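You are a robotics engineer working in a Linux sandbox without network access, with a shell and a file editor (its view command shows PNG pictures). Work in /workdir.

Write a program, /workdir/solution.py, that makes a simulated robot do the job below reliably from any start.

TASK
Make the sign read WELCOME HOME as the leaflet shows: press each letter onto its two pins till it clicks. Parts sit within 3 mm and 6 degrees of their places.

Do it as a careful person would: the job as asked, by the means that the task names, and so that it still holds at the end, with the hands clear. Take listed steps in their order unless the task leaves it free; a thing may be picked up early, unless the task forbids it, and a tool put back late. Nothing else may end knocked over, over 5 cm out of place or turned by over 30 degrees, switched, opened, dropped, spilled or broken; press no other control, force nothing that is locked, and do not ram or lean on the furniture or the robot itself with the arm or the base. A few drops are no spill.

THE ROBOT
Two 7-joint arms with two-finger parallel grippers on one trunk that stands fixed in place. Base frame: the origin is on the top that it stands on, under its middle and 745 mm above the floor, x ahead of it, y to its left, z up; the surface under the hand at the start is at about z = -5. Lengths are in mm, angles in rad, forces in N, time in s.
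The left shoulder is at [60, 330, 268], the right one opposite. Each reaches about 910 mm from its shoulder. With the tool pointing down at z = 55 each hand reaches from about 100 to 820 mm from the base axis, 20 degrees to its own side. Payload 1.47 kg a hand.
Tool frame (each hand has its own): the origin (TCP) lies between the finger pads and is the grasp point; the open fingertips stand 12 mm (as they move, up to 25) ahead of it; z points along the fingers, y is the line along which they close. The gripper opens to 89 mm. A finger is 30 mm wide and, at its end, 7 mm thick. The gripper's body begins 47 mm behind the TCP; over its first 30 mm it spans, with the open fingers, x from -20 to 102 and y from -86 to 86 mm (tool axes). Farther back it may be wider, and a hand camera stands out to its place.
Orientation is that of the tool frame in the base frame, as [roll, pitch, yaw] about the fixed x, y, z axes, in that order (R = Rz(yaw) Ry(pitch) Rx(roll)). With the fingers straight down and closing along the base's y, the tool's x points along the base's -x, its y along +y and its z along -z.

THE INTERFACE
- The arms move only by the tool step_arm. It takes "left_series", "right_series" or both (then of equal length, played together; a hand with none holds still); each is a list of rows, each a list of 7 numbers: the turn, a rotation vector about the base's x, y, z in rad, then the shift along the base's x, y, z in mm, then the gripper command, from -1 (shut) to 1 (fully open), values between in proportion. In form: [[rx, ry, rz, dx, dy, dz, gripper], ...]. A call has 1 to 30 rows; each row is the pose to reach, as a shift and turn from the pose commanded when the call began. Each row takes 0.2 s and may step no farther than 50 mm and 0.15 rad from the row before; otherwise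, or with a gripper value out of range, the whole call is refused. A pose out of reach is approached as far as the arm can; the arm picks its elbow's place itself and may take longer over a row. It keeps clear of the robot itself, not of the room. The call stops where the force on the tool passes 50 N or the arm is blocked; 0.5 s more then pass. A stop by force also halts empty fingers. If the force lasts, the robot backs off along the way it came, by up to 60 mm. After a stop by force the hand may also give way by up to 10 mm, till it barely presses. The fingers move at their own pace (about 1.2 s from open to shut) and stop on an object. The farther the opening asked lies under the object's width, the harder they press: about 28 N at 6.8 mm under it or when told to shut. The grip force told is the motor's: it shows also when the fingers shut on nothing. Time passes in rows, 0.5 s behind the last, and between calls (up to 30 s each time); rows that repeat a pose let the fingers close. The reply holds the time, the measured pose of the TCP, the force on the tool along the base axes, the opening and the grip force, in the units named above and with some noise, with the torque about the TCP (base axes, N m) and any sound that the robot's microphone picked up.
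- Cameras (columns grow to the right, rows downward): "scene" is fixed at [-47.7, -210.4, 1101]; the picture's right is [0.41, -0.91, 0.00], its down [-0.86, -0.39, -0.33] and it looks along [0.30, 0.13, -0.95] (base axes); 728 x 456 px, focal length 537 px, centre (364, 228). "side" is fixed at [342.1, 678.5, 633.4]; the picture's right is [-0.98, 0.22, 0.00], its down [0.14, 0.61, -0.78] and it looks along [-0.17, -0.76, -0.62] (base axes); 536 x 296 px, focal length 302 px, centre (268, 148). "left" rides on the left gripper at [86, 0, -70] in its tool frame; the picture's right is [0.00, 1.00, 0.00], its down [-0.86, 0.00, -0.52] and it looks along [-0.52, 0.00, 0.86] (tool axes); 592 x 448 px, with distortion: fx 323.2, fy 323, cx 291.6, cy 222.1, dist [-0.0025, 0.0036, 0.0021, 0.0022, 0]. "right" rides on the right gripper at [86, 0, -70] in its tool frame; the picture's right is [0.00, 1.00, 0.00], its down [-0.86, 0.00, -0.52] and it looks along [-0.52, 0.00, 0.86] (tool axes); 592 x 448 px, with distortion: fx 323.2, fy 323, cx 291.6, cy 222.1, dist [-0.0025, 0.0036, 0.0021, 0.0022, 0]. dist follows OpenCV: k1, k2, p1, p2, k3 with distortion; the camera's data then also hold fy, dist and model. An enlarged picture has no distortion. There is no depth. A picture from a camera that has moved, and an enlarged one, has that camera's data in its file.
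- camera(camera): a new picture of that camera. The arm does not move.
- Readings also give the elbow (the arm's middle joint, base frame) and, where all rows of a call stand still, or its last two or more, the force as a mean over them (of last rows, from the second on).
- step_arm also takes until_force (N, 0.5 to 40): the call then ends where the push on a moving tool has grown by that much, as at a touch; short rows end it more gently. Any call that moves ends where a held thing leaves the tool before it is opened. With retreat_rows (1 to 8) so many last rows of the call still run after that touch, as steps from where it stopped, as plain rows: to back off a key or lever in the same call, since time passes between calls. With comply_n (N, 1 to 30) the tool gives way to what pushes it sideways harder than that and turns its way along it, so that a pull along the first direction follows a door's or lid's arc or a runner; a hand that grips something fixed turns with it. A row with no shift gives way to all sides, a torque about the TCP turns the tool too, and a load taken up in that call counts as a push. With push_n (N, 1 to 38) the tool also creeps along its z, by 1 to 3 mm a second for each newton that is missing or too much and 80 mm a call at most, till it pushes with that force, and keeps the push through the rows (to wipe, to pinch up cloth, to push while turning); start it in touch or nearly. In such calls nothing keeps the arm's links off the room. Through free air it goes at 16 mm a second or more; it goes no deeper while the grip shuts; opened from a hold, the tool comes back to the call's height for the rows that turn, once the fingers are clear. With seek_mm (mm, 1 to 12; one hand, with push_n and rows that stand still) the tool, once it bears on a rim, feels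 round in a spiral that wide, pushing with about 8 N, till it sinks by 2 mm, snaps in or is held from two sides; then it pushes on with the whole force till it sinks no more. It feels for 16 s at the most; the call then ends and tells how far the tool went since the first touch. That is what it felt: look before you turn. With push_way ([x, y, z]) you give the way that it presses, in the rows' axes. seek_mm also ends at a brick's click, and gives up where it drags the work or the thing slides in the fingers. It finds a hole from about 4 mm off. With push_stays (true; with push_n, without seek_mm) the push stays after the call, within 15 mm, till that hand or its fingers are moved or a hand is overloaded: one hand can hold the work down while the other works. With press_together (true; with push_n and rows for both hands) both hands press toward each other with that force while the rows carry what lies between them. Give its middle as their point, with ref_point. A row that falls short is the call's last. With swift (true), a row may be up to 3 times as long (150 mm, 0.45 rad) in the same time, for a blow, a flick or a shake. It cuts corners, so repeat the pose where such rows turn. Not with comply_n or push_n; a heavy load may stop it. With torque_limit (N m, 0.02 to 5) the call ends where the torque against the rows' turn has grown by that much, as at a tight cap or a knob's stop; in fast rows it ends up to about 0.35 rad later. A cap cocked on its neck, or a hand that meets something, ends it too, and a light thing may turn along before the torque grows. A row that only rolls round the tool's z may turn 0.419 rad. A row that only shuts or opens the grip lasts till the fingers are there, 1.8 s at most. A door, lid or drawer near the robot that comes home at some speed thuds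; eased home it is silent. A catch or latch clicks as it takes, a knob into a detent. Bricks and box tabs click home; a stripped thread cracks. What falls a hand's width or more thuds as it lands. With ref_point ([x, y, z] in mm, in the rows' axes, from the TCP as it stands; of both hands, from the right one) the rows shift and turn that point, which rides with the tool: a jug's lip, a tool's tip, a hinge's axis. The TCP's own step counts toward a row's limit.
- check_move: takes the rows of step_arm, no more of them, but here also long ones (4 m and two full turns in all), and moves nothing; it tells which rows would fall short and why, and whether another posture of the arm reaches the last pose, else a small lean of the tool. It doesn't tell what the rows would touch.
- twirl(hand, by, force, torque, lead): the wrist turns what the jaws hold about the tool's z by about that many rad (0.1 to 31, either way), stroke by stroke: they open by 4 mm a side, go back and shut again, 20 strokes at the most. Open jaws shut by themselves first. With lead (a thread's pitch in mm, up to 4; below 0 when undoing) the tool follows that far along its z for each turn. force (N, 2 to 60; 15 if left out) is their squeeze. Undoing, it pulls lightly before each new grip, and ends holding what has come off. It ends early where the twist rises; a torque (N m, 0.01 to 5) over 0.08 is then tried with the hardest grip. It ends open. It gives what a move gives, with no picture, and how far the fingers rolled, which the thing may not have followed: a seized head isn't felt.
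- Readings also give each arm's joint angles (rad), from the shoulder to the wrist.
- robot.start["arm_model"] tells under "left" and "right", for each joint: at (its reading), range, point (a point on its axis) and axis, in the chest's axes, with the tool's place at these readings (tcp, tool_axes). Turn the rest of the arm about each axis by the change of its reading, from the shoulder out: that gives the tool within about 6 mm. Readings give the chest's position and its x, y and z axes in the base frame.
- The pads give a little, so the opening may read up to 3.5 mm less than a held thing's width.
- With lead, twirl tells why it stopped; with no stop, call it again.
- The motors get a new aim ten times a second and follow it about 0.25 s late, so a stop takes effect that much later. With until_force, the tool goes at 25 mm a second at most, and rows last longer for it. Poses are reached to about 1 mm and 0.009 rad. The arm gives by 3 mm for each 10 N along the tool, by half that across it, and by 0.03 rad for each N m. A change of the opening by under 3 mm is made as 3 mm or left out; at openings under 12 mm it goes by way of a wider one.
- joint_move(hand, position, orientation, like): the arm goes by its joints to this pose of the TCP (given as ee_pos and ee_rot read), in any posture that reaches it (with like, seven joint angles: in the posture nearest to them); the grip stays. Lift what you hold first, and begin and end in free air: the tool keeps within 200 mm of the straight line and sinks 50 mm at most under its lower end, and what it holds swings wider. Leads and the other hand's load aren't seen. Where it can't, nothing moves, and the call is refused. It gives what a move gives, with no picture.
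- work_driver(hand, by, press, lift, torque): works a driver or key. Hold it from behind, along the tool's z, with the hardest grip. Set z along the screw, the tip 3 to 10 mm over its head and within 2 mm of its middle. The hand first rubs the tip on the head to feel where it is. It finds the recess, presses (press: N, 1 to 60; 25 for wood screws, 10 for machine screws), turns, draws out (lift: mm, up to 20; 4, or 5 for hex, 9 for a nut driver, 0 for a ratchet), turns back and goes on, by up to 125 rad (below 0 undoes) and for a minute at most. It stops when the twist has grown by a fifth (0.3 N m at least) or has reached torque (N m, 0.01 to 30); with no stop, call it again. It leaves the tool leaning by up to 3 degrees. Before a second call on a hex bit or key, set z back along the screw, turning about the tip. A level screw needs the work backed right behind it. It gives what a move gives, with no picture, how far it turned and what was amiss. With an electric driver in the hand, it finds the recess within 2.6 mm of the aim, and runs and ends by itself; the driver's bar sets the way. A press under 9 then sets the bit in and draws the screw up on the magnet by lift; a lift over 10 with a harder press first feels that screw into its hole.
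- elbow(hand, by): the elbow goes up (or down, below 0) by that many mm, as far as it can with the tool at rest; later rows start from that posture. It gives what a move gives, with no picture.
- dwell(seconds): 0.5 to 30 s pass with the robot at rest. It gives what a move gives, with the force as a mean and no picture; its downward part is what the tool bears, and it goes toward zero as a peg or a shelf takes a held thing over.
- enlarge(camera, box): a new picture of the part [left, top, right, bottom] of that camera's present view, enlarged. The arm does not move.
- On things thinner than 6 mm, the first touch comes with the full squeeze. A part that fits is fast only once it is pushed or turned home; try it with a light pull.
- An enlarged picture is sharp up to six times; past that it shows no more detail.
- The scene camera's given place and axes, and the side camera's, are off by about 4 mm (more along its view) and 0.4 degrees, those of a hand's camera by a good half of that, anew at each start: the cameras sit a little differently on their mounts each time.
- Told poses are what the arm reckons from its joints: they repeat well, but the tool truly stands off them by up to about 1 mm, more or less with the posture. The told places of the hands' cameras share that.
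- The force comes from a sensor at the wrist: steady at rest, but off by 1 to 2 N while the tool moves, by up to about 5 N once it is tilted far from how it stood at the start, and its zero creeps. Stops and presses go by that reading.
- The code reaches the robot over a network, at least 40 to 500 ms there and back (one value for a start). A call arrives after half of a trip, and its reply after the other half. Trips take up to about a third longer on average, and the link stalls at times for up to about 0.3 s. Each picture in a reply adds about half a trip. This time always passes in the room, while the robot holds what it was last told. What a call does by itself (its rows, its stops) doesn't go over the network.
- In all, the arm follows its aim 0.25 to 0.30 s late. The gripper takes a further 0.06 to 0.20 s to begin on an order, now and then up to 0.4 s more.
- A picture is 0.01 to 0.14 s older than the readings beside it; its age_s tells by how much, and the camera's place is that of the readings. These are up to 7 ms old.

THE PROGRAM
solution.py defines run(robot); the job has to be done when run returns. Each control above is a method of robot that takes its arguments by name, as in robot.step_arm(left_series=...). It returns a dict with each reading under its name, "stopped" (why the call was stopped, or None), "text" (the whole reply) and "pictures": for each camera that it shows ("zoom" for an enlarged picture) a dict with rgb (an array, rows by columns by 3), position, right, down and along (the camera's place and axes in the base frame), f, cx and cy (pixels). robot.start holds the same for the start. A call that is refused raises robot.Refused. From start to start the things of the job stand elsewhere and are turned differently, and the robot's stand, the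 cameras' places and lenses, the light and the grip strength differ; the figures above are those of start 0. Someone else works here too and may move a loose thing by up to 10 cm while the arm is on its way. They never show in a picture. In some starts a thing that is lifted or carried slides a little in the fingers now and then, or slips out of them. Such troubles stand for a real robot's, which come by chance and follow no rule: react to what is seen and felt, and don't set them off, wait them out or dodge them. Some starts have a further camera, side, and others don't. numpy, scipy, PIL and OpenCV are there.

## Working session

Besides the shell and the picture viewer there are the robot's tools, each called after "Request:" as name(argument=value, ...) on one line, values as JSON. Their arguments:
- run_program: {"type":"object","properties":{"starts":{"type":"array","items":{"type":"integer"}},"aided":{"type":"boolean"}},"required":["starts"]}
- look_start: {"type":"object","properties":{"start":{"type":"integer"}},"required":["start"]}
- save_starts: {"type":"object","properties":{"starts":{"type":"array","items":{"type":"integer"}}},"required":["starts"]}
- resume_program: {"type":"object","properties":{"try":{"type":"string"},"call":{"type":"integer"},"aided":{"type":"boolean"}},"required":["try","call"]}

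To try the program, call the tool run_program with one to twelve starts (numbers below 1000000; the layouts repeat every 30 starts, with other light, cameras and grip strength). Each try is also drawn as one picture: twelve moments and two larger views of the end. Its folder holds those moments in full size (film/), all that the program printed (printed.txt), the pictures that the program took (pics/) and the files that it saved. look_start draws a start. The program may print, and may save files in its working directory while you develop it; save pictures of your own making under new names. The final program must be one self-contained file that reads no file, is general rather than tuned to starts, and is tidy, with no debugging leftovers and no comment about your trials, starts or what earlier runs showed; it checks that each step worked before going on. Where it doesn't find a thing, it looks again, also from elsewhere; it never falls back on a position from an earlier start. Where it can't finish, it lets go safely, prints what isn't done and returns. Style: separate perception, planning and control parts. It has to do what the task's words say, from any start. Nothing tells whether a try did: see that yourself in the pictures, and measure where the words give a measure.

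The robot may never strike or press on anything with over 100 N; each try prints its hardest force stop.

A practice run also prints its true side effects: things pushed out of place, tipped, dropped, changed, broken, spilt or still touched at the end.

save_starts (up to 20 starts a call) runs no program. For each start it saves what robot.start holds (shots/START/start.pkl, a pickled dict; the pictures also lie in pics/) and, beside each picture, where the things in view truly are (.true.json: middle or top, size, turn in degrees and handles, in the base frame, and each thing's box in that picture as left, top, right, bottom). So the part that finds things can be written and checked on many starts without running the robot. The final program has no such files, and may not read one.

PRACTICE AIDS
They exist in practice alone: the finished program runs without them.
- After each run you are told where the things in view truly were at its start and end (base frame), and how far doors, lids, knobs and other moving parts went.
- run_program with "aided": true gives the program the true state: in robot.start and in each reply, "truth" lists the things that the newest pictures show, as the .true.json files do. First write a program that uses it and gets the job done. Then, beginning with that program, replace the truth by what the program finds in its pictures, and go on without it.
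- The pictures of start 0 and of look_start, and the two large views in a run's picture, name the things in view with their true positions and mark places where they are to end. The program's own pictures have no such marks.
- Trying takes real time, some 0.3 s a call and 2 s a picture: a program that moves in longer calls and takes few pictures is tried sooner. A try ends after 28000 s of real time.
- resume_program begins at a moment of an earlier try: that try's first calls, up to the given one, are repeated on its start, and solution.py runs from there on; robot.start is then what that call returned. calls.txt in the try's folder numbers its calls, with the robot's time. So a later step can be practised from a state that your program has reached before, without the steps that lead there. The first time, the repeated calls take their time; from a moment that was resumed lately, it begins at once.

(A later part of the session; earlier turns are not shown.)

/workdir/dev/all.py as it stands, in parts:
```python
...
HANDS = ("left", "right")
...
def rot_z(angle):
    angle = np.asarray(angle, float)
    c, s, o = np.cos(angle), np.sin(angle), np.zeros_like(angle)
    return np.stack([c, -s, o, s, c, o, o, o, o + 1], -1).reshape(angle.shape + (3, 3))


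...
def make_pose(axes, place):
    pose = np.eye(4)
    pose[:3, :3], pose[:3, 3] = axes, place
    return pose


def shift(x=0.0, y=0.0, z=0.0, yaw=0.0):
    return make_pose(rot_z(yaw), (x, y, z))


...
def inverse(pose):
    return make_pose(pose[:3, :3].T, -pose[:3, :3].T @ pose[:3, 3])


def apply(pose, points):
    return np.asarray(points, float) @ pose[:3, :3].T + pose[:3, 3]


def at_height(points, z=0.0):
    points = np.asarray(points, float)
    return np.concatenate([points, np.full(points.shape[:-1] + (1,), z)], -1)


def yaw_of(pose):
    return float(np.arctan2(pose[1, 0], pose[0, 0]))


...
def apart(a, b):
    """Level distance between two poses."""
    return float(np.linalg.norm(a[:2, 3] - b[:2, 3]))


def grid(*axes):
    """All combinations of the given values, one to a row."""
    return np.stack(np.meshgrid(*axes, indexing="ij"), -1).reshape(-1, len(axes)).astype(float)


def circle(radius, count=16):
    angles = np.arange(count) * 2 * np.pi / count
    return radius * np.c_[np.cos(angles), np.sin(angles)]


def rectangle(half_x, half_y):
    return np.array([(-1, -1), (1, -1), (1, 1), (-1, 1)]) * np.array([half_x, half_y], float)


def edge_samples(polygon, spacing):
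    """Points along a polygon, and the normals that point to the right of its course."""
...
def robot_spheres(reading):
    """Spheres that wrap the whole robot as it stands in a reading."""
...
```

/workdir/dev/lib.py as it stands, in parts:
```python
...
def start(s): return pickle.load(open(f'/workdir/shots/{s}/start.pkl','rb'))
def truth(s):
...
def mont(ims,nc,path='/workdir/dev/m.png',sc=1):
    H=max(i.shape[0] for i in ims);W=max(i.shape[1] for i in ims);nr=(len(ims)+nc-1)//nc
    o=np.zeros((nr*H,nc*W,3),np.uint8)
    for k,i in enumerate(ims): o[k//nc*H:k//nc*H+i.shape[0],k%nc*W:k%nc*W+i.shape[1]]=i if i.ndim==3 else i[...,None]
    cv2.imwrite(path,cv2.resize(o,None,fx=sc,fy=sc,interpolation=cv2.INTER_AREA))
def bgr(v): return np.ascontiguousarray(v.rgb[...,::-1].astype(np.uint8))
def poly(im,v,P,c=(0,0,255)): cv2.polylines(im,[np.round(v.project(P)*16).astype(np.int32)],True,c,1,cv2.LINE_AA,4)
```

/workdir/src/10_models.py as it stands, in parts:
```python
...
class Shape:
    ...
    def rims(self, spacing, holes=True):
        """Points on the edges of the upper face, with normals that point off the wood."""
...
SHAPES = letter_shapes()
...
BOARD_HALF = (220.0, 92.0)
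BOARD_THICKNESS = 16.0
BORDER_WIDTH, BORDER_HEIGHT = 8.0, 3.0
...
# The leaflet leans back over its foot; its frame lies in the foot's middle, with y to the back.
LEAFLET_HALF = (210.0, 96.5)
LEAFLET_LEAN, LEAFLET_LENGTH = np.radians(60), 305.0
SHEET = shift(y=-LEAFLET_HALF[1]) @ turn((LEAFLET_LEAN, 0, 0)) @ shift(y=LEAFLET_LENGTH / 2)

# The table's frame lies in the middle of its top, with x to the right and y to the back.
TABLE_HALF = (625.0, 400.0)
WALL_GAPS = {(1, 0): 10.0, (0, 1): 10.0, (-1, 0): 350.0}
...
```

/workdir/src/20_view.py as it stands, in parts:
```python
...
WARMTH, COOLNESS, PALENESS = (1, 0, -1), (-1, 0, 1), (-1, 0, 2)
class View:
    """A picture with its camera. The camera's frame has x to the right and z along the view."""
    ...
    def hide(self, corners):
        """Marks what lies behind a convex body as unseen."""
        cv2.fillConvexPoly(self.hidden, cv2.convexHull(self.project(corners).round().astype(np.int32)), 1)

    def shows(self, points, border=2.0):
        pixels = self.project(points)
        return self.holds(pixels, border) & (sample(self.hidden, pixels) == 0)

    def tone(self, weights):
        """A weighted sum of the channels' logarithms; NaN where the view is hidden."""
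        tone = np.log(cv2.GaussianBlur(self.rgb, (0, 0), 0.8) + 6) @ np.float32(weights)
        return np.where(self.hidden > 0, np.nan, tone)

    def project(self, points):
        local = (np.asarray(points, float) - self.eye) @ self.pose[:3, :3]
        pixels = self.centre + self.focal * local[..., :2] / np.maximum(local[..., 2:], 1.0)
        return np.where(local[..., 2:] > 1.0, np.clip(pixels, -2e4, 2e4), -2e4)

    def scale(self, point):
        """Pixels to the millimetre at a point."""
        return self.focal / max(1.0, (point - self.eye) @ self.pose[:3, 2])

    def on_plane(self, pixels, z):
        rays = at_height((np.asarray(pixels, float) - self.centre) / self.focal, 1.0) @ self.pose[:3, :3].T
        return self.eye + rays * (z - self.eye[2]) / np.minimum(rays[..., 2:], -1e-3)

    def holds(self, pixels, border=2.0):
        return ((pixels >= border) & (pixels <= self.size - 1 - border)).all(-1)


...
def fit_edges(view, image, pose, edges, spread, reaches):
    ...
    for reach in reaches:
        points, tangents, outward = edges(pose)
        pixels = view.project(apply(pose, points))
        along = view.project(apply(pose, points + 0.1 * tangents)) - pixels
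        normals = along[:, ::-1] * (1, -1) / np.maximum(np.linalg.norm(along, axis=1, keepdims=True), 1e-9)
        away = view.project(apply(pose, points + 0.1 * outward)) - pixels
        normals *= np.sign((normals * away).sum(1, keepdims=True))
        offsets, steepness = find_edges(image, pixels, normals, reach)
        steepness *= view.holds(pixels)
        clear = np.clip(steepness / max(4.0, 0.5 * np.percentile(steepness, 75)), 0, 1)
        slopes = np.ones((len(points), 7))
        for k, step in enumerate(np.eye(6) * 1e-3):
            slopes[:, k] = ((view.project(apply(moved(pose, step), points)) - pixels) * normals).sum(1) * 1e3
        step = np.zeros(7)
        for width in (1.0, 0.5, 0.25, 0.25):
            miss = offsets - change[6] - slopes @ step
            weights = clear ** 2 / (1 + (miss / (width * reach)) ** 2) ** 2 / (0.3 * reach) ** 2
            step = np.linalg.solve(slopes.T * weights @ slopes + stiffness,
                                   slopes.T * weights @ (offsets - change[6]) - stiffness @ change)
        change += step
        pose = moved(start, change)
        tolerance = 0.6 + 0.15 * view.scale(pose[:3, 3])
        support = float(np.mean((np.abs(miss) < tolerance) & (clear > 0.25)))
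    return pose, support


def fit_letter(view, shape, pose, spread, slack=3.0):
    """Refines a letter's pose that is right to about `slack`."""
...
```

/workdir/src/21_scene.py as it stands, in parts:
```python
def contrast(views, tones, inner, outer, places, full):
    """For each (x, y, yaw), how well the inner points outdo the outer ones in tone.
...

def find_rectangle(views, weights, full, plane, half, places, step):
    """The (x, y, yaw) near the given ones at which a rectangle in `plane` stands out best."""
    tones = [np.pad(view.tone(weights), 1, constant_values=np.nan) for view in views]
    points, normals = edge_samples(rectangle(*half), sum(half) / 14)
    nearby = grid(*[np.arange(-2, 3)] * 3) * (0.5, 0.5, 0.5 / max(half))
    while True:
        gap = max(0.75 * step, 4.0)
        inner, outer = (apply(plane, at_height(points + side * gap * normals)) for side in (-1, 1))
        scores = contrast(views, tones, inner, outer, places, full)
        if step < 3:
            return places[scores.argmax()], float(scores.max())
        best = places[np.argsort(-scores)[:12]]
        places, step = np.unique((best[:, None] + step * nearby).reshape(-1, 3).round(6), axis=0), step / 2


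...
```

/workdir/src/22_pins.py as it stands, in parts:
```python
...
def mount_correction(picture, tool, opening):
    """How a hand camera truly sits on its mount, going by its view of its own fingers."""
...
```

View /workdir/dev/m.png

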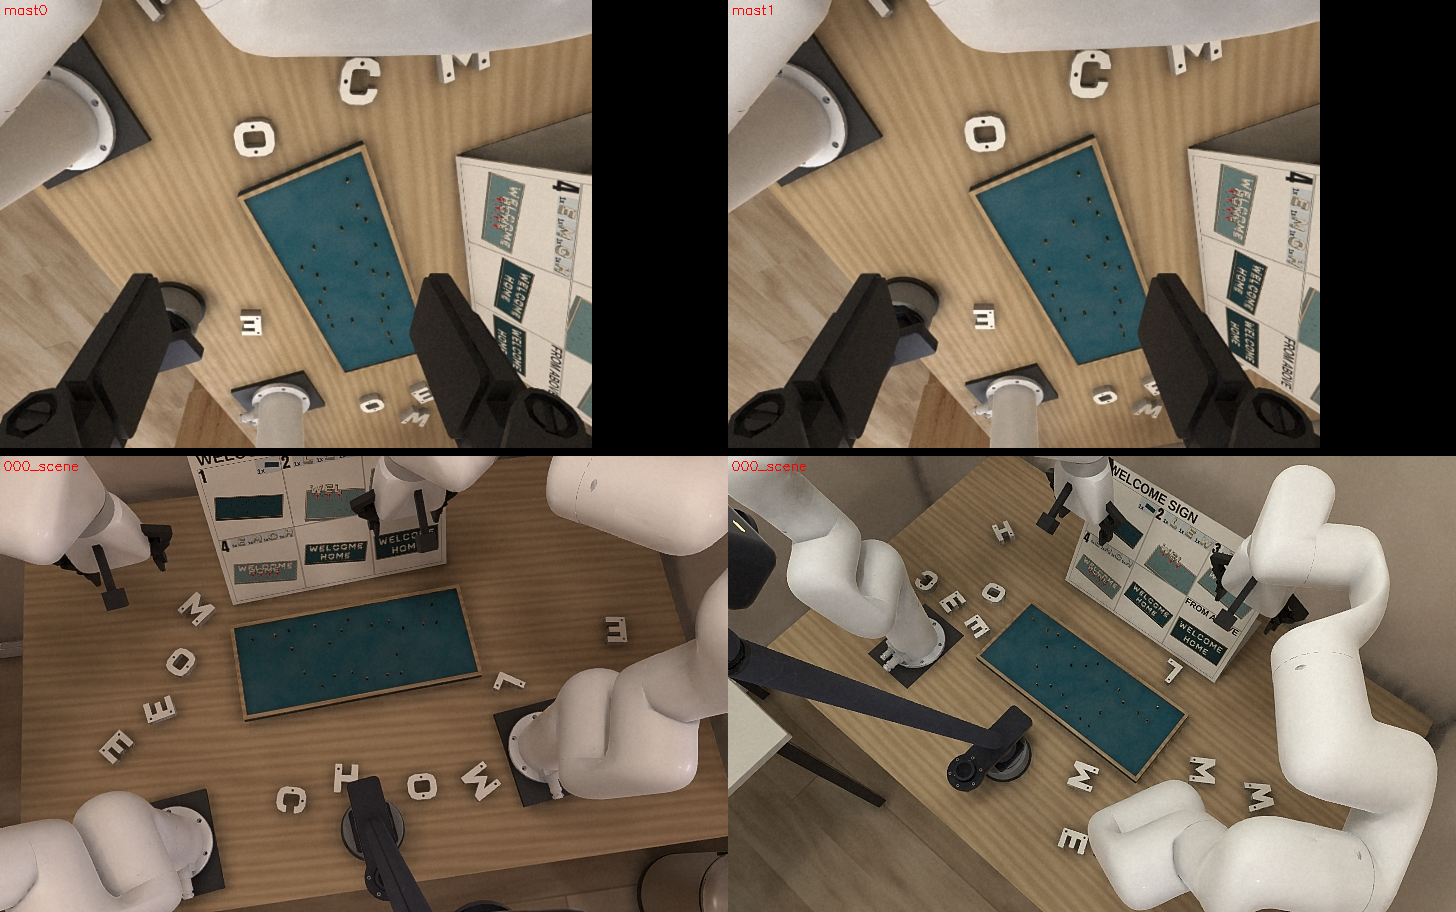

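```bash
cd /workdir; python3 - <<'E'
p='src/21_scene.py';s=open(p).read()
s=s[:s.index('def find_rectangle')]+'''def find_rectangle(views, weights, full, plane, half, places, step, finest=3.0):
    """The pose, near one of the given (x, y, yaw), at which a rectangle in `plane` stands out best."""
    tones = [np.pad(view.tone(weights), 1, constant_values=np.nan) for view in views]
    points, normals = edge_samples(rectangle(*half), sum(half) / 20)
    nearby = grid(*[np.arange(-2, 3)] * 3) * (0.5, 0.5, 0.5 / max(half))
    while True:
        gap = max(0.75 * step, 1.3 * finest)
        inner, outer = (apply(plane, at_height(points + side * gap * normals)) for side in (-1, 1))
        scores = contrast(views, tones, inner, outer, places, full)
        if step < finest:
            x, y, yaw = places[scores.argmax()]
            return shift(x, y, 0, yaw), float(scores.max())
        best = places[np.argsort(-scores)[:12]]
        places, step = np.unique((best[:, None] + step * nearby).reshape(-1, 3).round(6), axis=0), step / 2


def places_about(pose, xs, ys, degrees):
    spots = apply(pose, at_height(grid(xs, ys)))[:, :2]
    return np.concatenate([at_height(spots, yaw_of(pose) + yaw) for yaw in np.radians(degrees)])


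def find_leaflet(views, level, near=None):
    """The leaflet's pose and how well it shows, from the outline of its pale sheet."""
    if near is None:
        places = places_about(np.eye(4), range(300, 821, 24), range(-520, 521, 24), range(-150, -29, 6))
    else:
        places = places_about(near, range(-16, 17, 8), range(-16, 17, 8), (-2, 0, 2))
    steps = (24, 3.0) if near is None else (8, 1.1)
    half = (LEAFLET_HALF[0], LEAFLET_LENGTH / 2)
    pose, score = find_rectangle(views, PALENESS, 0.7, shift(z=level) @ SHEET, half, places, *steps)
    return shift(z=level) @ pose, score


def find_table(views, leaflet):
    """The pose of the table, at whose back the leaflet stands, from the outline of its top."""
    places = places_about(leaflet, range(-384, 385, 24), range(-300, -150, 24), range(-10, 11, 2))
    pose, score = find_rectangle(views, WARMTH, 0.15, shift(z=leaflet[2, 3]), TABLE_HALF, places, 24)
    return shift(z=leaflet[2, 3]) @ pose, score


def find_board(views, table):
    """The board's pose but for half a turn, from the outline of its teal face."""
    places = places_about(table, range(-420, 421, 24), range(-320, 321, 24), range(-90, 90, 6))
    level = table[2, 3] + BOARD_THICKNESS
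    half = np.subtract(BOARD_HALF, BORDER_WIDTH)
    pose, score = find_rectangle(views, COOLNESS, 0.9, shift(z=level + 1), half, places, 24)
    return shift(z=level) @ pose, score


'''
open(p,'w').write(s)
p='src/10_models.py';s=open(p).read()
s=s.replace("""shift(y=LEAFLET_LENGTH / 2)
""","""shift(y=LEAFLET_LENGTH / 2)
LEAFLET_CORNERS = np.r_[apply(SHEET, at_height(rectangle(LEAFLET_HALF[0], LEAFLET_LENGTH / 2))),
                        at_height(rectangle(*LEAFLET_HALF))[2:]]
""")
open(p,'w').write(s)
p='src/20_view.py';s=open(p).read()
s=s.replace("steepness *= view.holds(pixels)","shown = view.shows(apply(pose, points))\n        steepness *= shown")
s=s.replace("support = float(np.mean((np.abs(miss) < tolerance) & (clear > 0.25)))","support = np.sum((np.abs(miss) < tolerance) & (clear > 0.25)) / (0.6 * shown.sum() + 0.4 * len(shown))")
open(p,'w').write(s)
E
cat >> src/22_pins.py <<'E'
def match_pins(view, feet, board, pins, turns, within):
    """The board's pose that puts most pins on the feet seen, and how many those are.

    The search covers the given turns and a shift of up to `within` where the feet stand.
    """
    best = (0, 0.0, board)
    for yaw in turns:
        turned = board @ shift(yaw=yaw)
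        offsets = feet[:, None, :2] - apply(turned, pins)[:, :2]
        trials = offsets[np.linalg.norm(offsets, axis=2) < within]
        misses = np.linalg.norm(offsets - trials[:, None, None], axis=3).min(2, initial=99.0)
        for trial, miss in zip(trials, misses):
            merit = np.maximum(1 - (miss / 8) ** 2, 0).sum() - 0.001 * np.linalg.norm(trial)
            if merit > best[1]:
                best = (int((miss < 6).sum()), merit, shift(*trial) @ turned)
    return best[2], best[0]


def fit_pins(view, feet, board, pins, weights, spread):
    """Refines the board's place, height and turn; `spread` is how far the last two may be off.

    Returns the pose and, for each pin, how far the nearest foot stands from it.
    """
    def pose(change):
        return shift(*change[:3]) @ board @ shift(yaw=change[3])

    def offsets(change):
        raised = view.eye + (feet - view.eye) * (view.eye[2] - board[2, 3] - change[2]) / (view.eye[2] - feet[:, 2:])
        away = (raised - apply(pose(change), pins)[:, None])[..., :2]
        return away[np.arange(len(pins)), np.linalg.norm(away, axis=2).argmin(1)]

    change = np.zeros(4)
    for limit in (8.0, 3.0):
        trust = (weights * (np.linalg.norm(offsets(change), axis=1) < limit))[:, None] / 0.2
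        change = optimize.least_squares(lambda c: np.r_[(offsets(c) * trust).ravel(), c / (50, 50, *spread)],
                                        change, loss="soft_l1", x_scale=(1, 1, 1, 0.01)).x
    return pose(change), np.linalg.norm(offsets(change), axis=1)


E
cat > src/23_letters.py <<'E'
CELL, WINDOW = 2.0, 41


def edge_templates():
    """For each letter at each turn, the inward normals of its outline on a coarse grid."""
    kinds, templates = [], []
    for shape in SHAPES.values():
        points, normals = shape.rims(1.0, holes=False)
        for yaw in np.radians(np.arange(0, 360 / len(shape.fits), 6)):
            cells = np.round(points @ rot_z(yaw).T / CELL).astype(int) + WINDOW // 2
            template = np.zeros((WINDOW, WINDOW, 2), np.float32)
            np.add.at(template, (cells[:, 0], cells[:, 1]), -(normals @ rot_z(yaw).T)[:, :2] / len(points))
            kinds.append((shape, yaw))
            templates.append(template.transpose(2, 0, 1).ravel())
    return kinds, np.array(templates)


TEMPLATE_KINDS, TEMPLATES = edge_templates()


def letter_candidates(view, plane, half, least=0.45):
    """Spots in a level rectangle that look like letters, each with its likeliest shapes and poses."""
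    xs, ys = (np.arange(-h - CELL * (WINDOW // 2), h + CELL * (WINDOW // 2), CELL) for h in half)
    points = apply(plane, at_height(grid(xs, ys))).reshape(len(xs), len(ys), 3)
    pixels = view.project(points).astype(np.float32)
    blur = np.clip(0.6 * view.scale(view.on_plane(view.size / 2, plane[2, 3])), 0.4, 4.0)
    white = np.log(cv2.GaussianBlur(view.rgb, (0, 0), blur).min(2) + 10)
    white = cv2.remap(white, pixels, None, cv2.INTER_LINEAR, borderMode=cv2.BORDER_REPLICATE)
    shown = cv2.remap(1 - view.hidden, pixels, None, cv2.INTER_NEAREST)
    strokes = (cv2.morphologyEx(white, cv2.MORPH_TOPHAT, np.ones((17, 17), np.uint8)) > 0.3) * shown
    crowded = cv2.blur(strokes.astype(np.float32), (25, 25)) > 0.22
    slopes = np.array(np.gradient(cv2.GaussianBlur(white, (0, 0), 0.6)))
    slopes *= shown / np.sqrt((slopes ** 2).sum(0) + 0.05 ** 2)
    windows = np.lib.stride_tricks.sliding_window_view(slopes, (2, WINDOW, WINDOW))[0]
    cells = np.argwhere(crowded[WINDOW // 2:-(WINDOW // 2), WINDOW // 2:-(WINDOW // 2)])
    scores = np.zeros((len(cells), len(TEMPLATES)), np.float32)
    for first in range(0, len(cells), 1000):
        part = cells[first:first + 1000]
        scores[first:first + 1000] = windows[part[:, 0], part[:, 1]].reshape(len(part), -1) @ TEMPLATES.T
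    spots, peaks, candidates = points[tuple((cells + WINDOW // 2).T)], scores.max(1), []
    while peaks.max(initial=0) > least and len(candidates) < 40:
        near = np.linalg.norm(spots - spots[peaks.argmax()], axis=1) < 14
        peaks[near] = 0
        guesses = []
        for k in np.argsort(-scores[near].max(0))[:40]:
            shape, yaw = TEMPLATE_KINDS[k]
            if all(shape is not other or np.cos(len(shape.fits) * (yaw - yaw_of(pose))) < 0.85
                   for other, pose in guesses):
                guesses.append((shape, shift(*spots[near][scores[near, k].argmax()], yaw)))
        candidates.append(guesses[:3])
    return candidates


@dataclass(eq=False)
class Letter:
    shape: Shape
    pose: np.ndarray
    support: float = 1.0
    detail: float = 0.0


def find_letters(view, plane, half, spread):
    """The letters whose upper faces lie about in a level rectangle."""
    found = []
    for guesses in letter_candidates(view, plane, half):
        if any(apart(guesses[0][1], other.pose) < 30 and other.support > 0.9 for other in found):
            continue
        fits = [Letter(shape, *fit_letter(view, shape, pose, spread), view.scale(pose[:3, 3]))
                for shape, pose in guesses]
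        found.append(max(fits, key=lambda letter: letter.support))
    return distinct(letter for letter in found if letter.support > 0.6)


def distinct(letters):
    """Of letters seen in one place, the one that the picture bears out best."""
    kept = []
    for letter in sorted(letters, key=lambda letter: -letter.support):
        if all(apart(letter.pose, other.pose) > 30 for other in kept):
            kept.append(letter)
    return kept


E
cat >> dev/lib.py <<'E'
def toolp(d,h): return make_pose(Rotation.from_euler('xyz',d[h+'_ee_rot']).as_matrix(),d[h+'_ee_pos'])
def err(a,b,m=360): return np.r_[a[:2,3]-b[:2,3],(np.degrees(yaw_of(a)-yaw_of(b))+m/2)%m-m/2]
def views(d):
    S=robot_spheres(d)
    return {c:View(p,S,mount_correction(p,toolp(d,c),88.9)[0] if c in HANDS else None) for c,p in d['pictures'].items()}
def draw(im,v,sh,F,c=(0,0,255)):
    poly(im,v,apply(F,at_height(sh.outline)),c)
    for h in sh.holes: poly(im,v,apply(F,at_height(circle(2.5)+h)),c)
E
cd dev; cat > t2.py <<'E'
from lib import *
o=[]
for s in range(30):
    d=start(s);W=views(d);V=[v for c,v in W.items() if c!=sys.argv[1]];t=truth(s)
    t0=time.time();L,b=find_leaflet(V,-5);L2,b2=find_leaflet([W['left'],W['right']],t['leaflet'][2,3],L)
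    for v in V:v.hide(apply(L,LEAFLET_CORNERS*1.05))
    T,a=find_table(V,L);B,c=find_board(V,T)
    print(s,'T',err(T,np.eye(4)).round(),round(a,2),'L',err(L,t['leaflet']).round(),round(b,2),err(inverse(t['leaflet'])@L2,np.eye(4)).round(1),round(b2,2),'B',err(B,t['board'],180).round(),round(c,2),round(time.time()-t0,1),[round(mount_correction(d['pictures'][h],toolp(d,h),88.9)[1].item(),2) for h in HANDS])
    v=V[0];im=bgr(v);poly(im,v,apply(T,at_height(rectangle(*TABLE_HALF))));poly(im,v,apply(T,at_height(rectangle(*TABLE_HALF))*1.003));o.append(cv2.resize(im,(320,200),interpolation=cv2.INTER_AREA))
mont(o,5)
E
python3 t2.py side
```

```text
0 T [ 263. -179.  -97.] 0.12 L [ 6. -0. -1.] 0.46 [ 1.4  2.1 -0.7] 0.24 B [5. 2. 0.] 0.65 1.8 [0.99, 0.93]
1 T [325. 181. -88.] 0.2 L [ 1.  0. -0.] 0.39 [ 0.4  2.  -0.5] 0.37 B [-2.  3.  1.] 0.65 1.8 [0.97, 0.94]
2 T [ 340. -100.  -84.] 0.32 L [-6. -2. -1.] 0.46 [-1.1  1.8 -0.2] 0.28 B [-1. -1.  0.] 0.55 1.6 [0.88, 0.93]
3 T [295. -43. -96.] 0.14 L [2. 2. 0.] 0.4 [ 2.2  2.6 -0.5] 0.29 B [ 2.  3. -0.] 0.7 1.8 [1.0, 0.97]
4 T [343. -84. -89.] 0.17 L [-9. -4. -1.] 0.4 [-0.4  1.   0. ] 0.42 B [-3. -2.  1.] 0.52 1.5 [0.91, 0.99]
5 T [ 337. -119.  -97.] 0.26 L [ 4. -3.  0.] 0.66 [-0.9  3.1 -0. ] 0.3 B [ 3. -1. -0.] 0.68 1.5 [0.94, 0.97]
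6 T [ 332. -168.  -85.] 0.29 L [-4. -2. -2.] 0.49 [-1.5  0.6 -0.1] 0.29 B [-3. -3.  1.] 0.42 1.7 [0.75, 0.88]
7 T [270.  79. -90.] 0.25 L [-2. -2. -1.] 0.6 [ 0.6  1.3 -0.7] 0.35 B [ 0. -1. -1.] 0.64 1.7 [1.0, 0.77]
8 T [ 293. -177.  -97.] 0.15 L [-2.  0.  0.] 0.6 [-0.2  0.5  0.1] 0.44 B [-3. -2. -0.] 0.72 1.6 [0.89, 0.97]
9 T [ 304. -130.  -45.] 0.26 L [ 3.  3. -1.] 0.38 [ 1.4  0.  -0.7] 0.17 B [ 2.  4. -2.] 0.53 1.7 [0.86, 0.92]
10 T [309.  64. -83.] 0.19 L [0. 0. 1.] 0.6 [ 1.4 -0.2  0.2] 0.42 B [-0. -1.  0.] 0.69 1.7 [0.88, 0.84]
11 T [ 296. -262.  -96.] 0.3 L [10.  1. -0.] 0.42 [-0.1  2.2 -0. ] 0.3 B [ 9.  2. -1.] 0.55 1.7 [0.82, 1.0]
12 T [ 342. -198.  -85.] 0.28 L [ 0. -8.  0.] 0.59 [-0.7  0.6  0.3] 0.43 B [-1. -2. -0.] 0.55 1.5 [0.97, 0.98]
13 T [224. -37. -88.] 0.19 L [ 2.  0. -0.] 0.7 [ 0.5  0.5 -0.2] 0.43 B [ 2. -0. -0.] 0.71 1.9 [0.99, 1.0]
14 T [ 342. -109.  -88.] 0.27 L [ 6. -2. -0.] 0.72 [ 0.1  1.9 -0.2] 0.41 B [4. 2. 0.] 0.45 1.6 [0.91, 0.94]
15 T [ 353. -190.  -85.] 0.2 L [-0.  2.  1.] 0.56 [-0.6  0.5  0.7] 0.42 B [-0.  7. -1.] 0.67 1.8 [0.98, 1.0]
16 T [332. -64. -88.] 0.24 L [-10.  -1.  -1.] 0.5 [0.9 2.5 0.3] 0.31 B [-12.  -0.  -1.] 0.36 1.6 [0.91, 0.95]
17 T [327.  10. -89.] 0.16 L [ 2. -3. -0.] 0.4 [ 0.   2.5 -0.1] 0.42 B [-4. -7. -0.] 0.54 1.5 [0.89, 0.92]
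18 T [314.  18. -87.] 0.19 L [ 4. -4. -0.] 0.58 [ 2.   2.  -0.5] 0.34 B [ 3. -1. -1.] 0.73 1.6 [0.97, 0.92]
19 T [343. -93. -88.] 0.16 L [-8.  2. -0.] 0.57 [ 0.1  0.5 -0.5] 0.39 B [-4.  2.  0.] 0.63 1.7 [0.91, 0.97]
20 T [ 295. -100.  -92.] 0.23 L [ 0. -0. -0.] 0.55 [ 0.5  1.2 -0.6] 0.3 B [-1. -0. -0.] 0.68 1.5 [0.93, 0.9]
21 T [ 304. -124.  -92.] 0.19 L [-1. -0. -0.] 0.62 [-0.5  1.3 -0.2] 0.41 B [ 1. -3.  0.] 0.72 1.7 [0.93, 0.99]
22 T [319. -78. -93.] 0.13 L [ 4. -4. -1.] 0.42 [0.9 0.2 0.1] 0.37 B [ 6. -2. -0.] 0.55 1.7 [0.91, 0.92]
23 T [314. -16. -88.] 0.14 L [-0.  2.  1.] 0.61 [1.  1.  0.4] 0.4 B [-1.  0.  0.] 0.74 1.5 [0.85, 0.91]
24 T [272. -54. -87.] 0.21 L [ 3. -3.  0.] 0.7 [0.6 3.  0.2] 0.47 B [ 3. -5.  0.] 0.69 1.4 [0.74, 1.0]
25 T [313. -95. -88.] 0.17 L [ 3. -2. -0.] 0.51 [ 1.   1.9 -0.3] 0.33 B [ 3. -6. -0.] 0.62 1.5 [0.95, 0.9]
26 T [ 327. -122.  -96.] 0.25 L [ 6.  4. -0.] 0.72 [-2.5  2.6  0.1] 0.38 B [3. 4. 0.] 0.52 1.4 [0.93, 0.96]
27 T [ 350. -158.  -85.] 0.21 L [1. 2. 0.] 0.66 [-0.4  1.  -0. ] 0.38 B [ 2. -3.  0.] 0.61 1.6 [0.87, 0.84]
28 T [304. -24. -94.] 0.18 L [ 3. -1.  0.] 0.46 [0.9 1.1 0.4] 0.39 B [1. 1. 0.] 0.72 1.6 [0.93, 1.0]
29 T [339. -48. -84.] 0.24 L [ 2.  0. -1.] 0.61 [-1.3  1.6 -0.2] 0.36 B [ 0.  3. -1.] 0.7 1.6 [0.9, 1.0]
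```

View /workdir/dev/m.png

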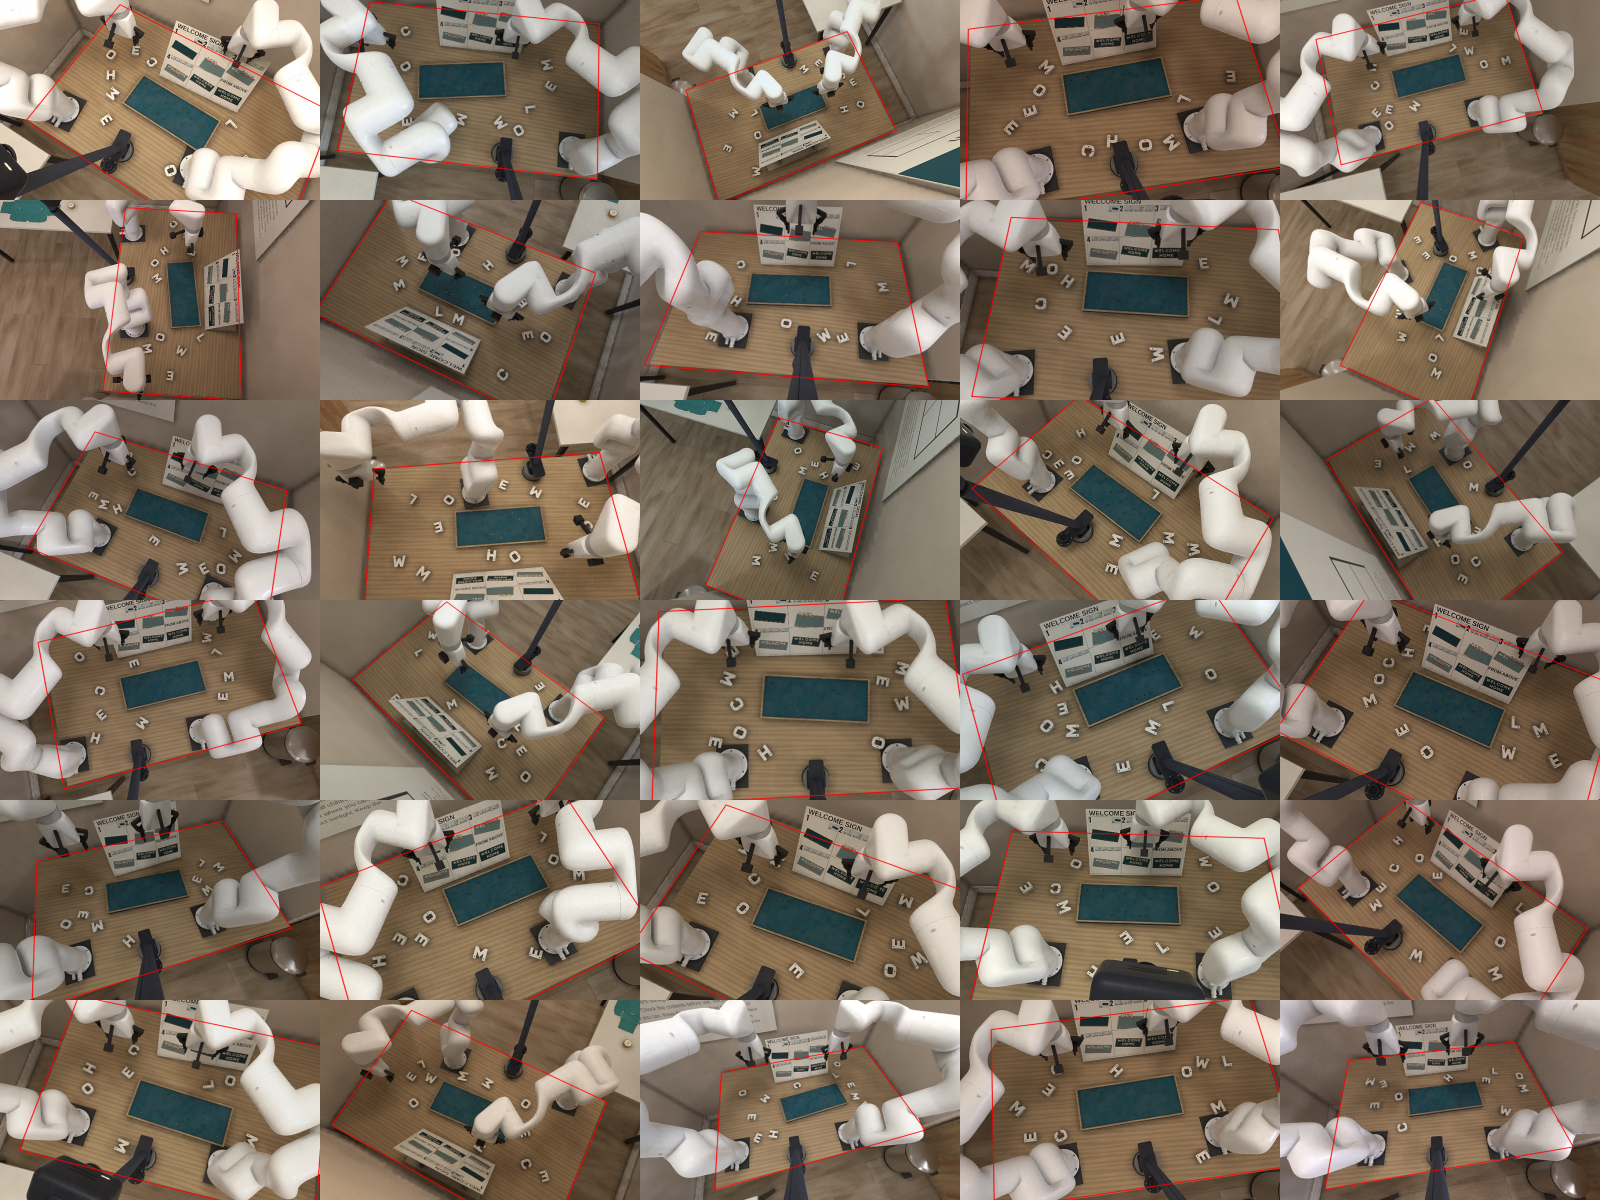

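```bash
cd /workdir; sed -i 's/^LEAFLET_HALF = (210.0, 96.5)/LEAFLET_HALF = (210.0, 98.0)/' src/10_models.py; cd dev; cat > t7.py <<'E'
from lib import *
import os
if not os.path.exists('tables.pkl'):
    TT={}
    for s in range(30):
        V=list(views(start(s)).values());L,b=find_leaflet(V,-5)
        for v in V:v.hide(apply(L,LEAFLET_CORNERS*1.05))
        TT[s]=find_table(V,L)[0]
    pickle.dump(TT,open('tables.pkl','wb'))
TT=pickle.load(open('tables.pkl','rb'));good={c:[] for c in ('left','right','scene')};bad=[];tm=[]
for s in range(30):
    d=start(s);W=views(d);t=truth(s)
    for c in sys.argv[1:]:
        v=W[c];v.hide(apply(t['leaflet'],LEAFLET_CORNERS*1.02));t0=time.time()
        F=find_letters(v,TT[s]@shift(z=16),TABLE_HALF,(6,6,3,.005,.005,.1));tm.append(time.time()-t0)
        for l in F:
            n,P=min(t['letters'],key=lambda a:apart(a[1],l.pose));e=err(l.pose,P,360/len(l.shape.fits))
            if n==l.shape.name and apart(P,l.pose)<20 and abs(e[2])<10: good[c].append((l.support,l.detail,*e,l.pose[2,3]-P[2,3]))
            else:
                print(s,c,'WRONG',l.shape.name,n,e.round(),round(l.support,2),round(l.detail,2));bad.append((v,l.shape,l.pose))
        for n,P in t['letters']:
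            if v.shows(apply(P,at_height(circle(36)))).all() and not any(apart(P,l.pose)<20 for l in F): print(s,c,'MISSED',n,round(v.scale(P[:3,3]),2));bad.append((v,SHAPES[n],P))
for c,g in good.items():
    if g: g=np.array(g);print(c,len(g),np.percentile(g,[0,5,50,95,100],axis=0))
print(np.mean(tm),np.max(tm))
o=[]
for v,sh,P in bad[:40]:
    im=bgr(v);draw(im,v,sh,P);o.append(cv2.resize(cv2.getRectSubPix(im,(90,90),tuple(v.project(P[:3,3]))),(180,180),interpolation=cv2.INTER_CUBIC))
if o:mont(o,8)
E
python3 t7.py left right
```

```text
0 left WRONG C O [ -0.  -0. 180.] 0.85 0.84
0 left WRONG L E [-2.  0. -0.] 0.7 0.75
0 left MISSED C 0.78
0 left MISSED H 0.97
1 left MISSED C 0.68
1 left MISSED H 0.97
1 left MISSED O 0.86
1 right MISSED M 1.08
2 left MISSED H 0.76
2 left MISSED O 0.77
2 right MISSED L 0.98
2 right MISSED O 0.79
3 left MISSED M 0.96
3 left MISSED O 1.13
4 left MISSED H 0.93
4 right MISSED W 1.07
4 right MISSED L 1.0
4 right MISSED E 0.88
5 left MISSED E 0.8
5 left MISSED E 0.84
5 right MISSED W 0.68
5 right MISSED O 0.78
5 right MISSED E 0.74
5 right MISSED M 0.87
6 left MISSED E 0.99
6 left MISSED C 0.73
6 right MISSED C 0.66
6 right MISSED M 0.76
7 left MISSED C 0.63
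7 left MISSED M 0.71
7 left MISSED O 0.71
7 left MISSED E 0.91
7 right MISSED L 0.76
8 left MISSED C 0.92
8 left MISSED M 0.73
8 left MISSED H 0.81
8 left MISSED O 0.75
8 right MISSED E 0.75
9 right MISSED W 0.85
9 right MISSED L 0.74
9 right MISSED M 0.61
10 left MISSED C 0.73
10 left MISSED O 0.66
11 left MISSED O 0.93
11 right MISSED W 0.63
11 right MISSED L 0.91
11 right MISSED O 0.86
11 right MISSED E 0.73
11 right MISSED H 0.6
11 right MISSED M 0.59
12 left MISSED C 0.9
12 left MISSED E 0.78
12 right MISSED L 1.03
12 right MISSED E 0.78
14 left MISSED E 1.04
14 left MISSED H 1.04
14 left MISSED O 1.08
14 right MISSED L 1.01
14 right MISSED E 0.83
15 left MISSED E 0.84
15 left MISSED O 0.75
15 right MISSED W 0.87
15 right MISSED L 1.01
15 right MISSED O 0.75
16 left MISSED C 1.03
16 left MISSED M 0.83
16 left MISSED O 0.97
16 left MISSED E 1.12
16 right MISSED M 0.76
17 left MISSED E 0.97
17 left MISSED M 1.18
17 right MISSED L 0.94
19 left WRONG L H [  -0.    0. -180.] 0.72 0.72
19 left MISSED C 0.82
19 left MISSED O 0.92
19 left MISSED E 0.62
20 left MISSED E 0.91
20 left MISSED C 0.98
20 right MISSED L 0.83
21 left MISSED C 0.72
21 right MISSED L 0.89
22 left MISSED C 0.83
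22 left MISSED M 0.72
22 left MISSED H 0.72
22 right MISSED L 0.89
22 right MISSED E 1.01
22 right MISSED M 0.77
23 left MISSED C 1.03
23 left MISSED O 0.84
23 left MISSED E 1.03
24 left MISSED E 0.99
24 left MISSED H 0.98
24 left MISSED O 0.97
24 right MISSED E 0.88
24 right MISSED L 0.72
24 right MISSED O 0.94
25 left MISSED E 0.87
25 left MISSED C 0.75
25 left MISSED H 0.9
25 left MISSED E 0.68
25 right WRONG L E [-1. -7. -1.] 0.68 0.7
25 right MISSED L 0.85
25 right MISSED C 0.77
25 right MISSED O 0.8
25 right MISSED E 0.8
26 left MISSED C 0.94
26 right MISSED O 0.84
27 left MISSED C 0.93
27 left MISSED M 1.04
27 left MISSED O 0.92
27 right MISSED L 0.94
27 right MISSED C 1.01
27 right MISSED O 0.81
27 right MISSED E 1.12
28 left MISSED E 0.94
28 left MISSED H 0.9
28 left MISSED O 0.83
28 right MISSED H 1.1
29 left MISSED E 0.96
29 left MISSED M 0.76
29 left MISSED H 0.75
29 left MISSED O 0.89
29 left MISSED E 0.78
29 right MISSED L 0.71
29 right MISSED E 0.77
29 right MISSED H 0.75
right 1 [[ 1.    0.69 -1.45  1.14  0.15  0.8 ]
 [ 1.    0.69 -1.45  1.14  0.15  0.8 ]
 [ 1.    0.69 -1.45  1.14  0.15  0.8 ]
 [ 1.    0.69 -1.45  1.14  0.15  0.8 ]
 [ 1.    0.69 -1.45  1.14  0.15  0.8 ]]
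0.31897085905075073 0.7473998069763184
```

View /workdir/dev/m.png

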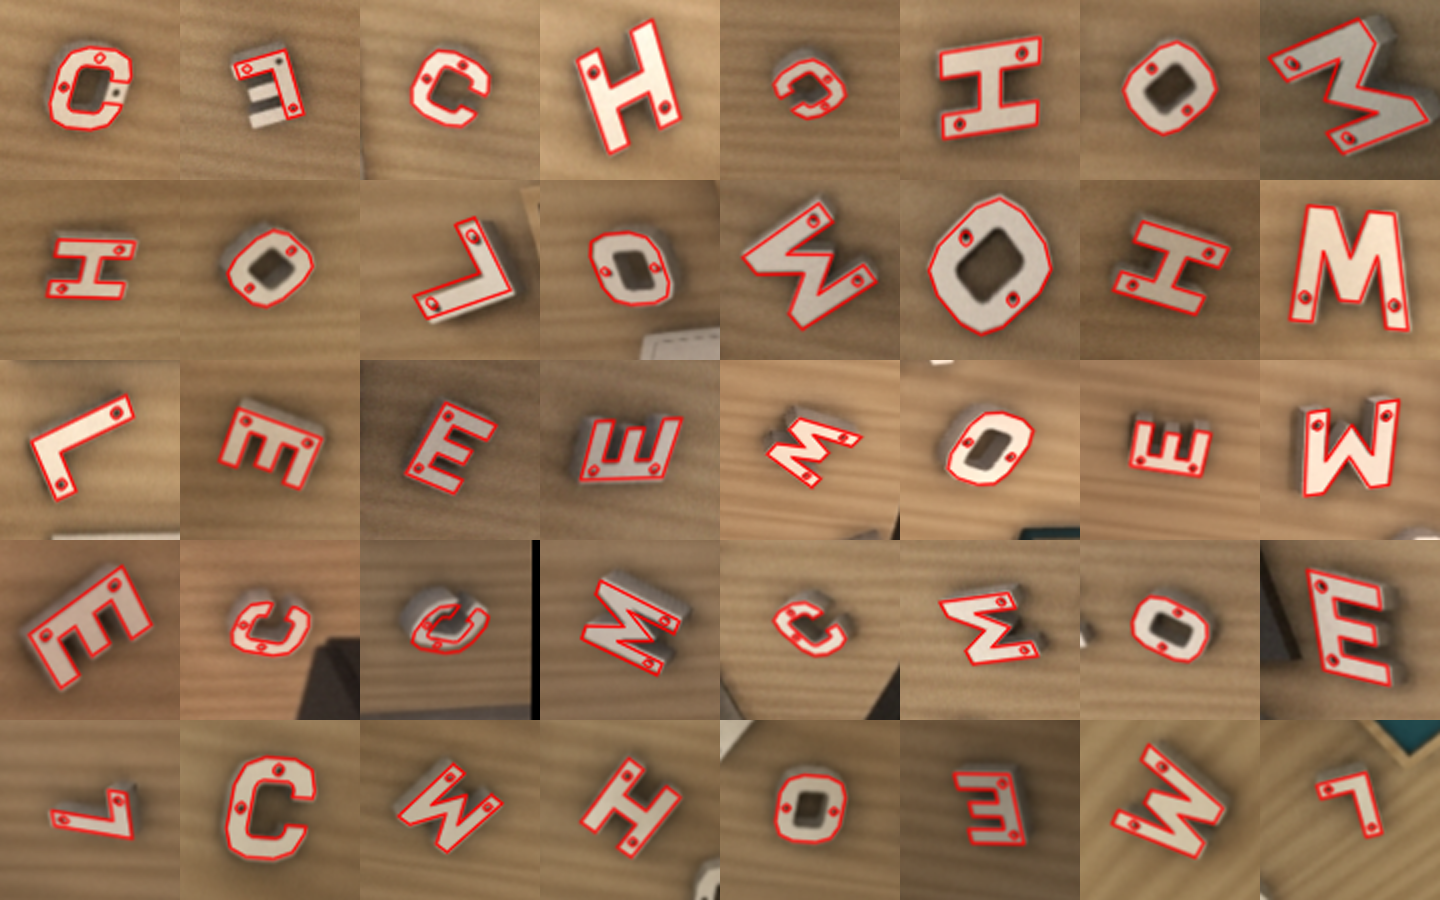

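```bash
cd /workdir; python3 - <<'E'
p='src/23_letters.py';s=open(p).read()
s=s.replace("            shape, yaw = TEMPLATE_KINDS[k]\n","            shape, yaw = TEMPLATE_KINDS[k][0], TEMPLATE_KINDS[k][1] + yaw_of(plane)\n")
open(p,'w').write(s)
E
cd dev; python3 t7.py scene | tail -32;python3 t7.py left right | tail -30
```

```text
10 scene WRONG L L [-99. 106. -90.] 0.73 0.43
10 scene WRONG L H [  7. -65. 133.] 0.68 0.41
10 scene WRONG L E [  59.    5. -163.] 0.61 0.42
10 scene WRONG L E [-10. -30.  94.] 0.61 0.43
12 scene WRONG L H [  4. -60. -50.] 0.64 0.34
12 scene WRONG E O [ 22. 170. -38.] 0.6 0.31
13 scene WRONG L E [-32. -65. 104.] 0.65 0.46
13 scene WRONG L M [ 76. -65. -18.] 0.64 0.5
13 scene WRONG L E [ -28.  -35. -167.] 0.64 0.45
14 scene WRONG L L [ 21.  68. -82.] 0.63 0.38
17 scene WRONG L E [-18. -39.  90.] 0.67 0.58
18 scene WRONG L H [ -43.  -88. -100.] 0.7 0.53
18 scene WRONG L M [ 18. -79. -67.] 0.7 0.55
18 scene WRONG L L [  74.  -73. -175.] 0.68 0.53
19 scene WRONG L W [-12.  98.  77.] 0.68 0.56
19 scene WRONG L L [  4.  76. 162.] 0.67 0.54
21 scene WRONG L O [  77. -125.  165.] 0.7 0.52
21 scene WRONG L O [ -68. -109. -105.] 0.7 0.54
22 scene WRONG L O [ -2. 154. -97.] 0.69 0.58
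22 scene WRONG L L [-55. -19. 107.] 0.66 0.56
23 scene WRONG L L [110. -54.  56.] 0.7 0.54
23 scene WRONG L M [-43. -75.  64.] 0.68 0.54
24 scene WRONG L M [-29. 187. 117.] 0.65 0.48
25 scene WRONG L M [ -38.  120. -172.] 0.73 0.54
28 scene WRONG L M [ 17. 171.  79.] 0.68 0.53
28 scene WRONG L C [  26.  -98. -108.] 0.65 0.54
scene 285 [[  0.6    0.28 -17.57 -12.42  -1.94  -6.3 ]
 [  0.83   0.33  -8.88  -8.15  -0.93  -4.11]
 [  0.98   0.45   0.23  -0.52  -0.    -0.32]
 [  1.     0.57   8.82   7.04   0.78   5.68]
 [  1.     0.59  11.31   9.74   2.03   8.72]]
0.5146095593770345 0.6826670169830322
2 right WRONG L H [-100.  -98.   98.] 0.6 0.91
5 right WRONG L O [ 86.  75. -70.] 0.7 0.71
6 right WRONG L E [16. 45. -6.] 0.66 0.97
9 left WRONG L M [   0.   14. -179.] 0.63 0.72
9 left WRONG L L [ -57.   31. -155.] 0.63 0.98
9 right WRONG L L [-40.  17.  27.] 0.61 0.79
11 right WRONG L O [87. 44. 41.] 0.7 0.76
11 right WRONG L E [102.  90. 167.] 0.66 0.65
14 left WRONG L H [-54.   1.  -2.] 0.65 1.13
14 right WRONG L L [ 2. 49. 99.] 0.63 0.99
18 left WRONG L H [ -46.  -90. -100.] 0.73 1.11
25 left WRONG L E [ -32.  -82. -159.] 0.68 0.91
26 right WRONG L O [-15. 105. 113.] 0.71 0.86
27 left WRONG L M [ -30. -119.   54.] 0.71 1.08
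29 right WRONG C O [  1.  -1. 180.] 0.74 0.88
left 93 [[ 0.6   0.62 -3.94 -4.11 -0.83 -2.66]
 [ 0.77  0.7  -2.18 -2.39 -0.6  -1.61]
 [ 1.    0.91 -0.01 -0.   -0.09  0.52]
 [ 1.    1.11  1.36  2.67  0.52  3.35]
 [ 1.    1.24  2.67  4.83  0.74  4.41]]
right 76 [[ 0.67  0.58 -5.53 -5.83 -0.79 -3.52]
 [ 0.81  0.63 -2.98 -2.86 -0.51 -1.27]
 [ 1.    0.84 -0.22  0.5  -0.05  1.  ]
 [ 1.    1.1   1.98  2.63  0.59  3.67]
 [ 1.    1.23  2.99  3.84  0.76  4.78]]
0.17398990392684938 0.4993271827697754
```

```bash
cd /workdir; sed -i 's/if letter.support > 0.6)/if letter.support > 0.78)/' src/23_letters.py; cd dev; python3 t7.py scene left right | grep -v '^ \[' | tr '\n' ';'
```

```text
left 88 [[ 0.79  0.62 -3.94 -4.11 -0.83 -2.66];right 74 [[ 0.79  0.58 -5.53 -5.83 -0.79 -3.52];scene 276 [[  0.79   0.28 -17.29 -12.42  -1.94  -6.3 ];0.2825779093636407 0.688030481338501;
```

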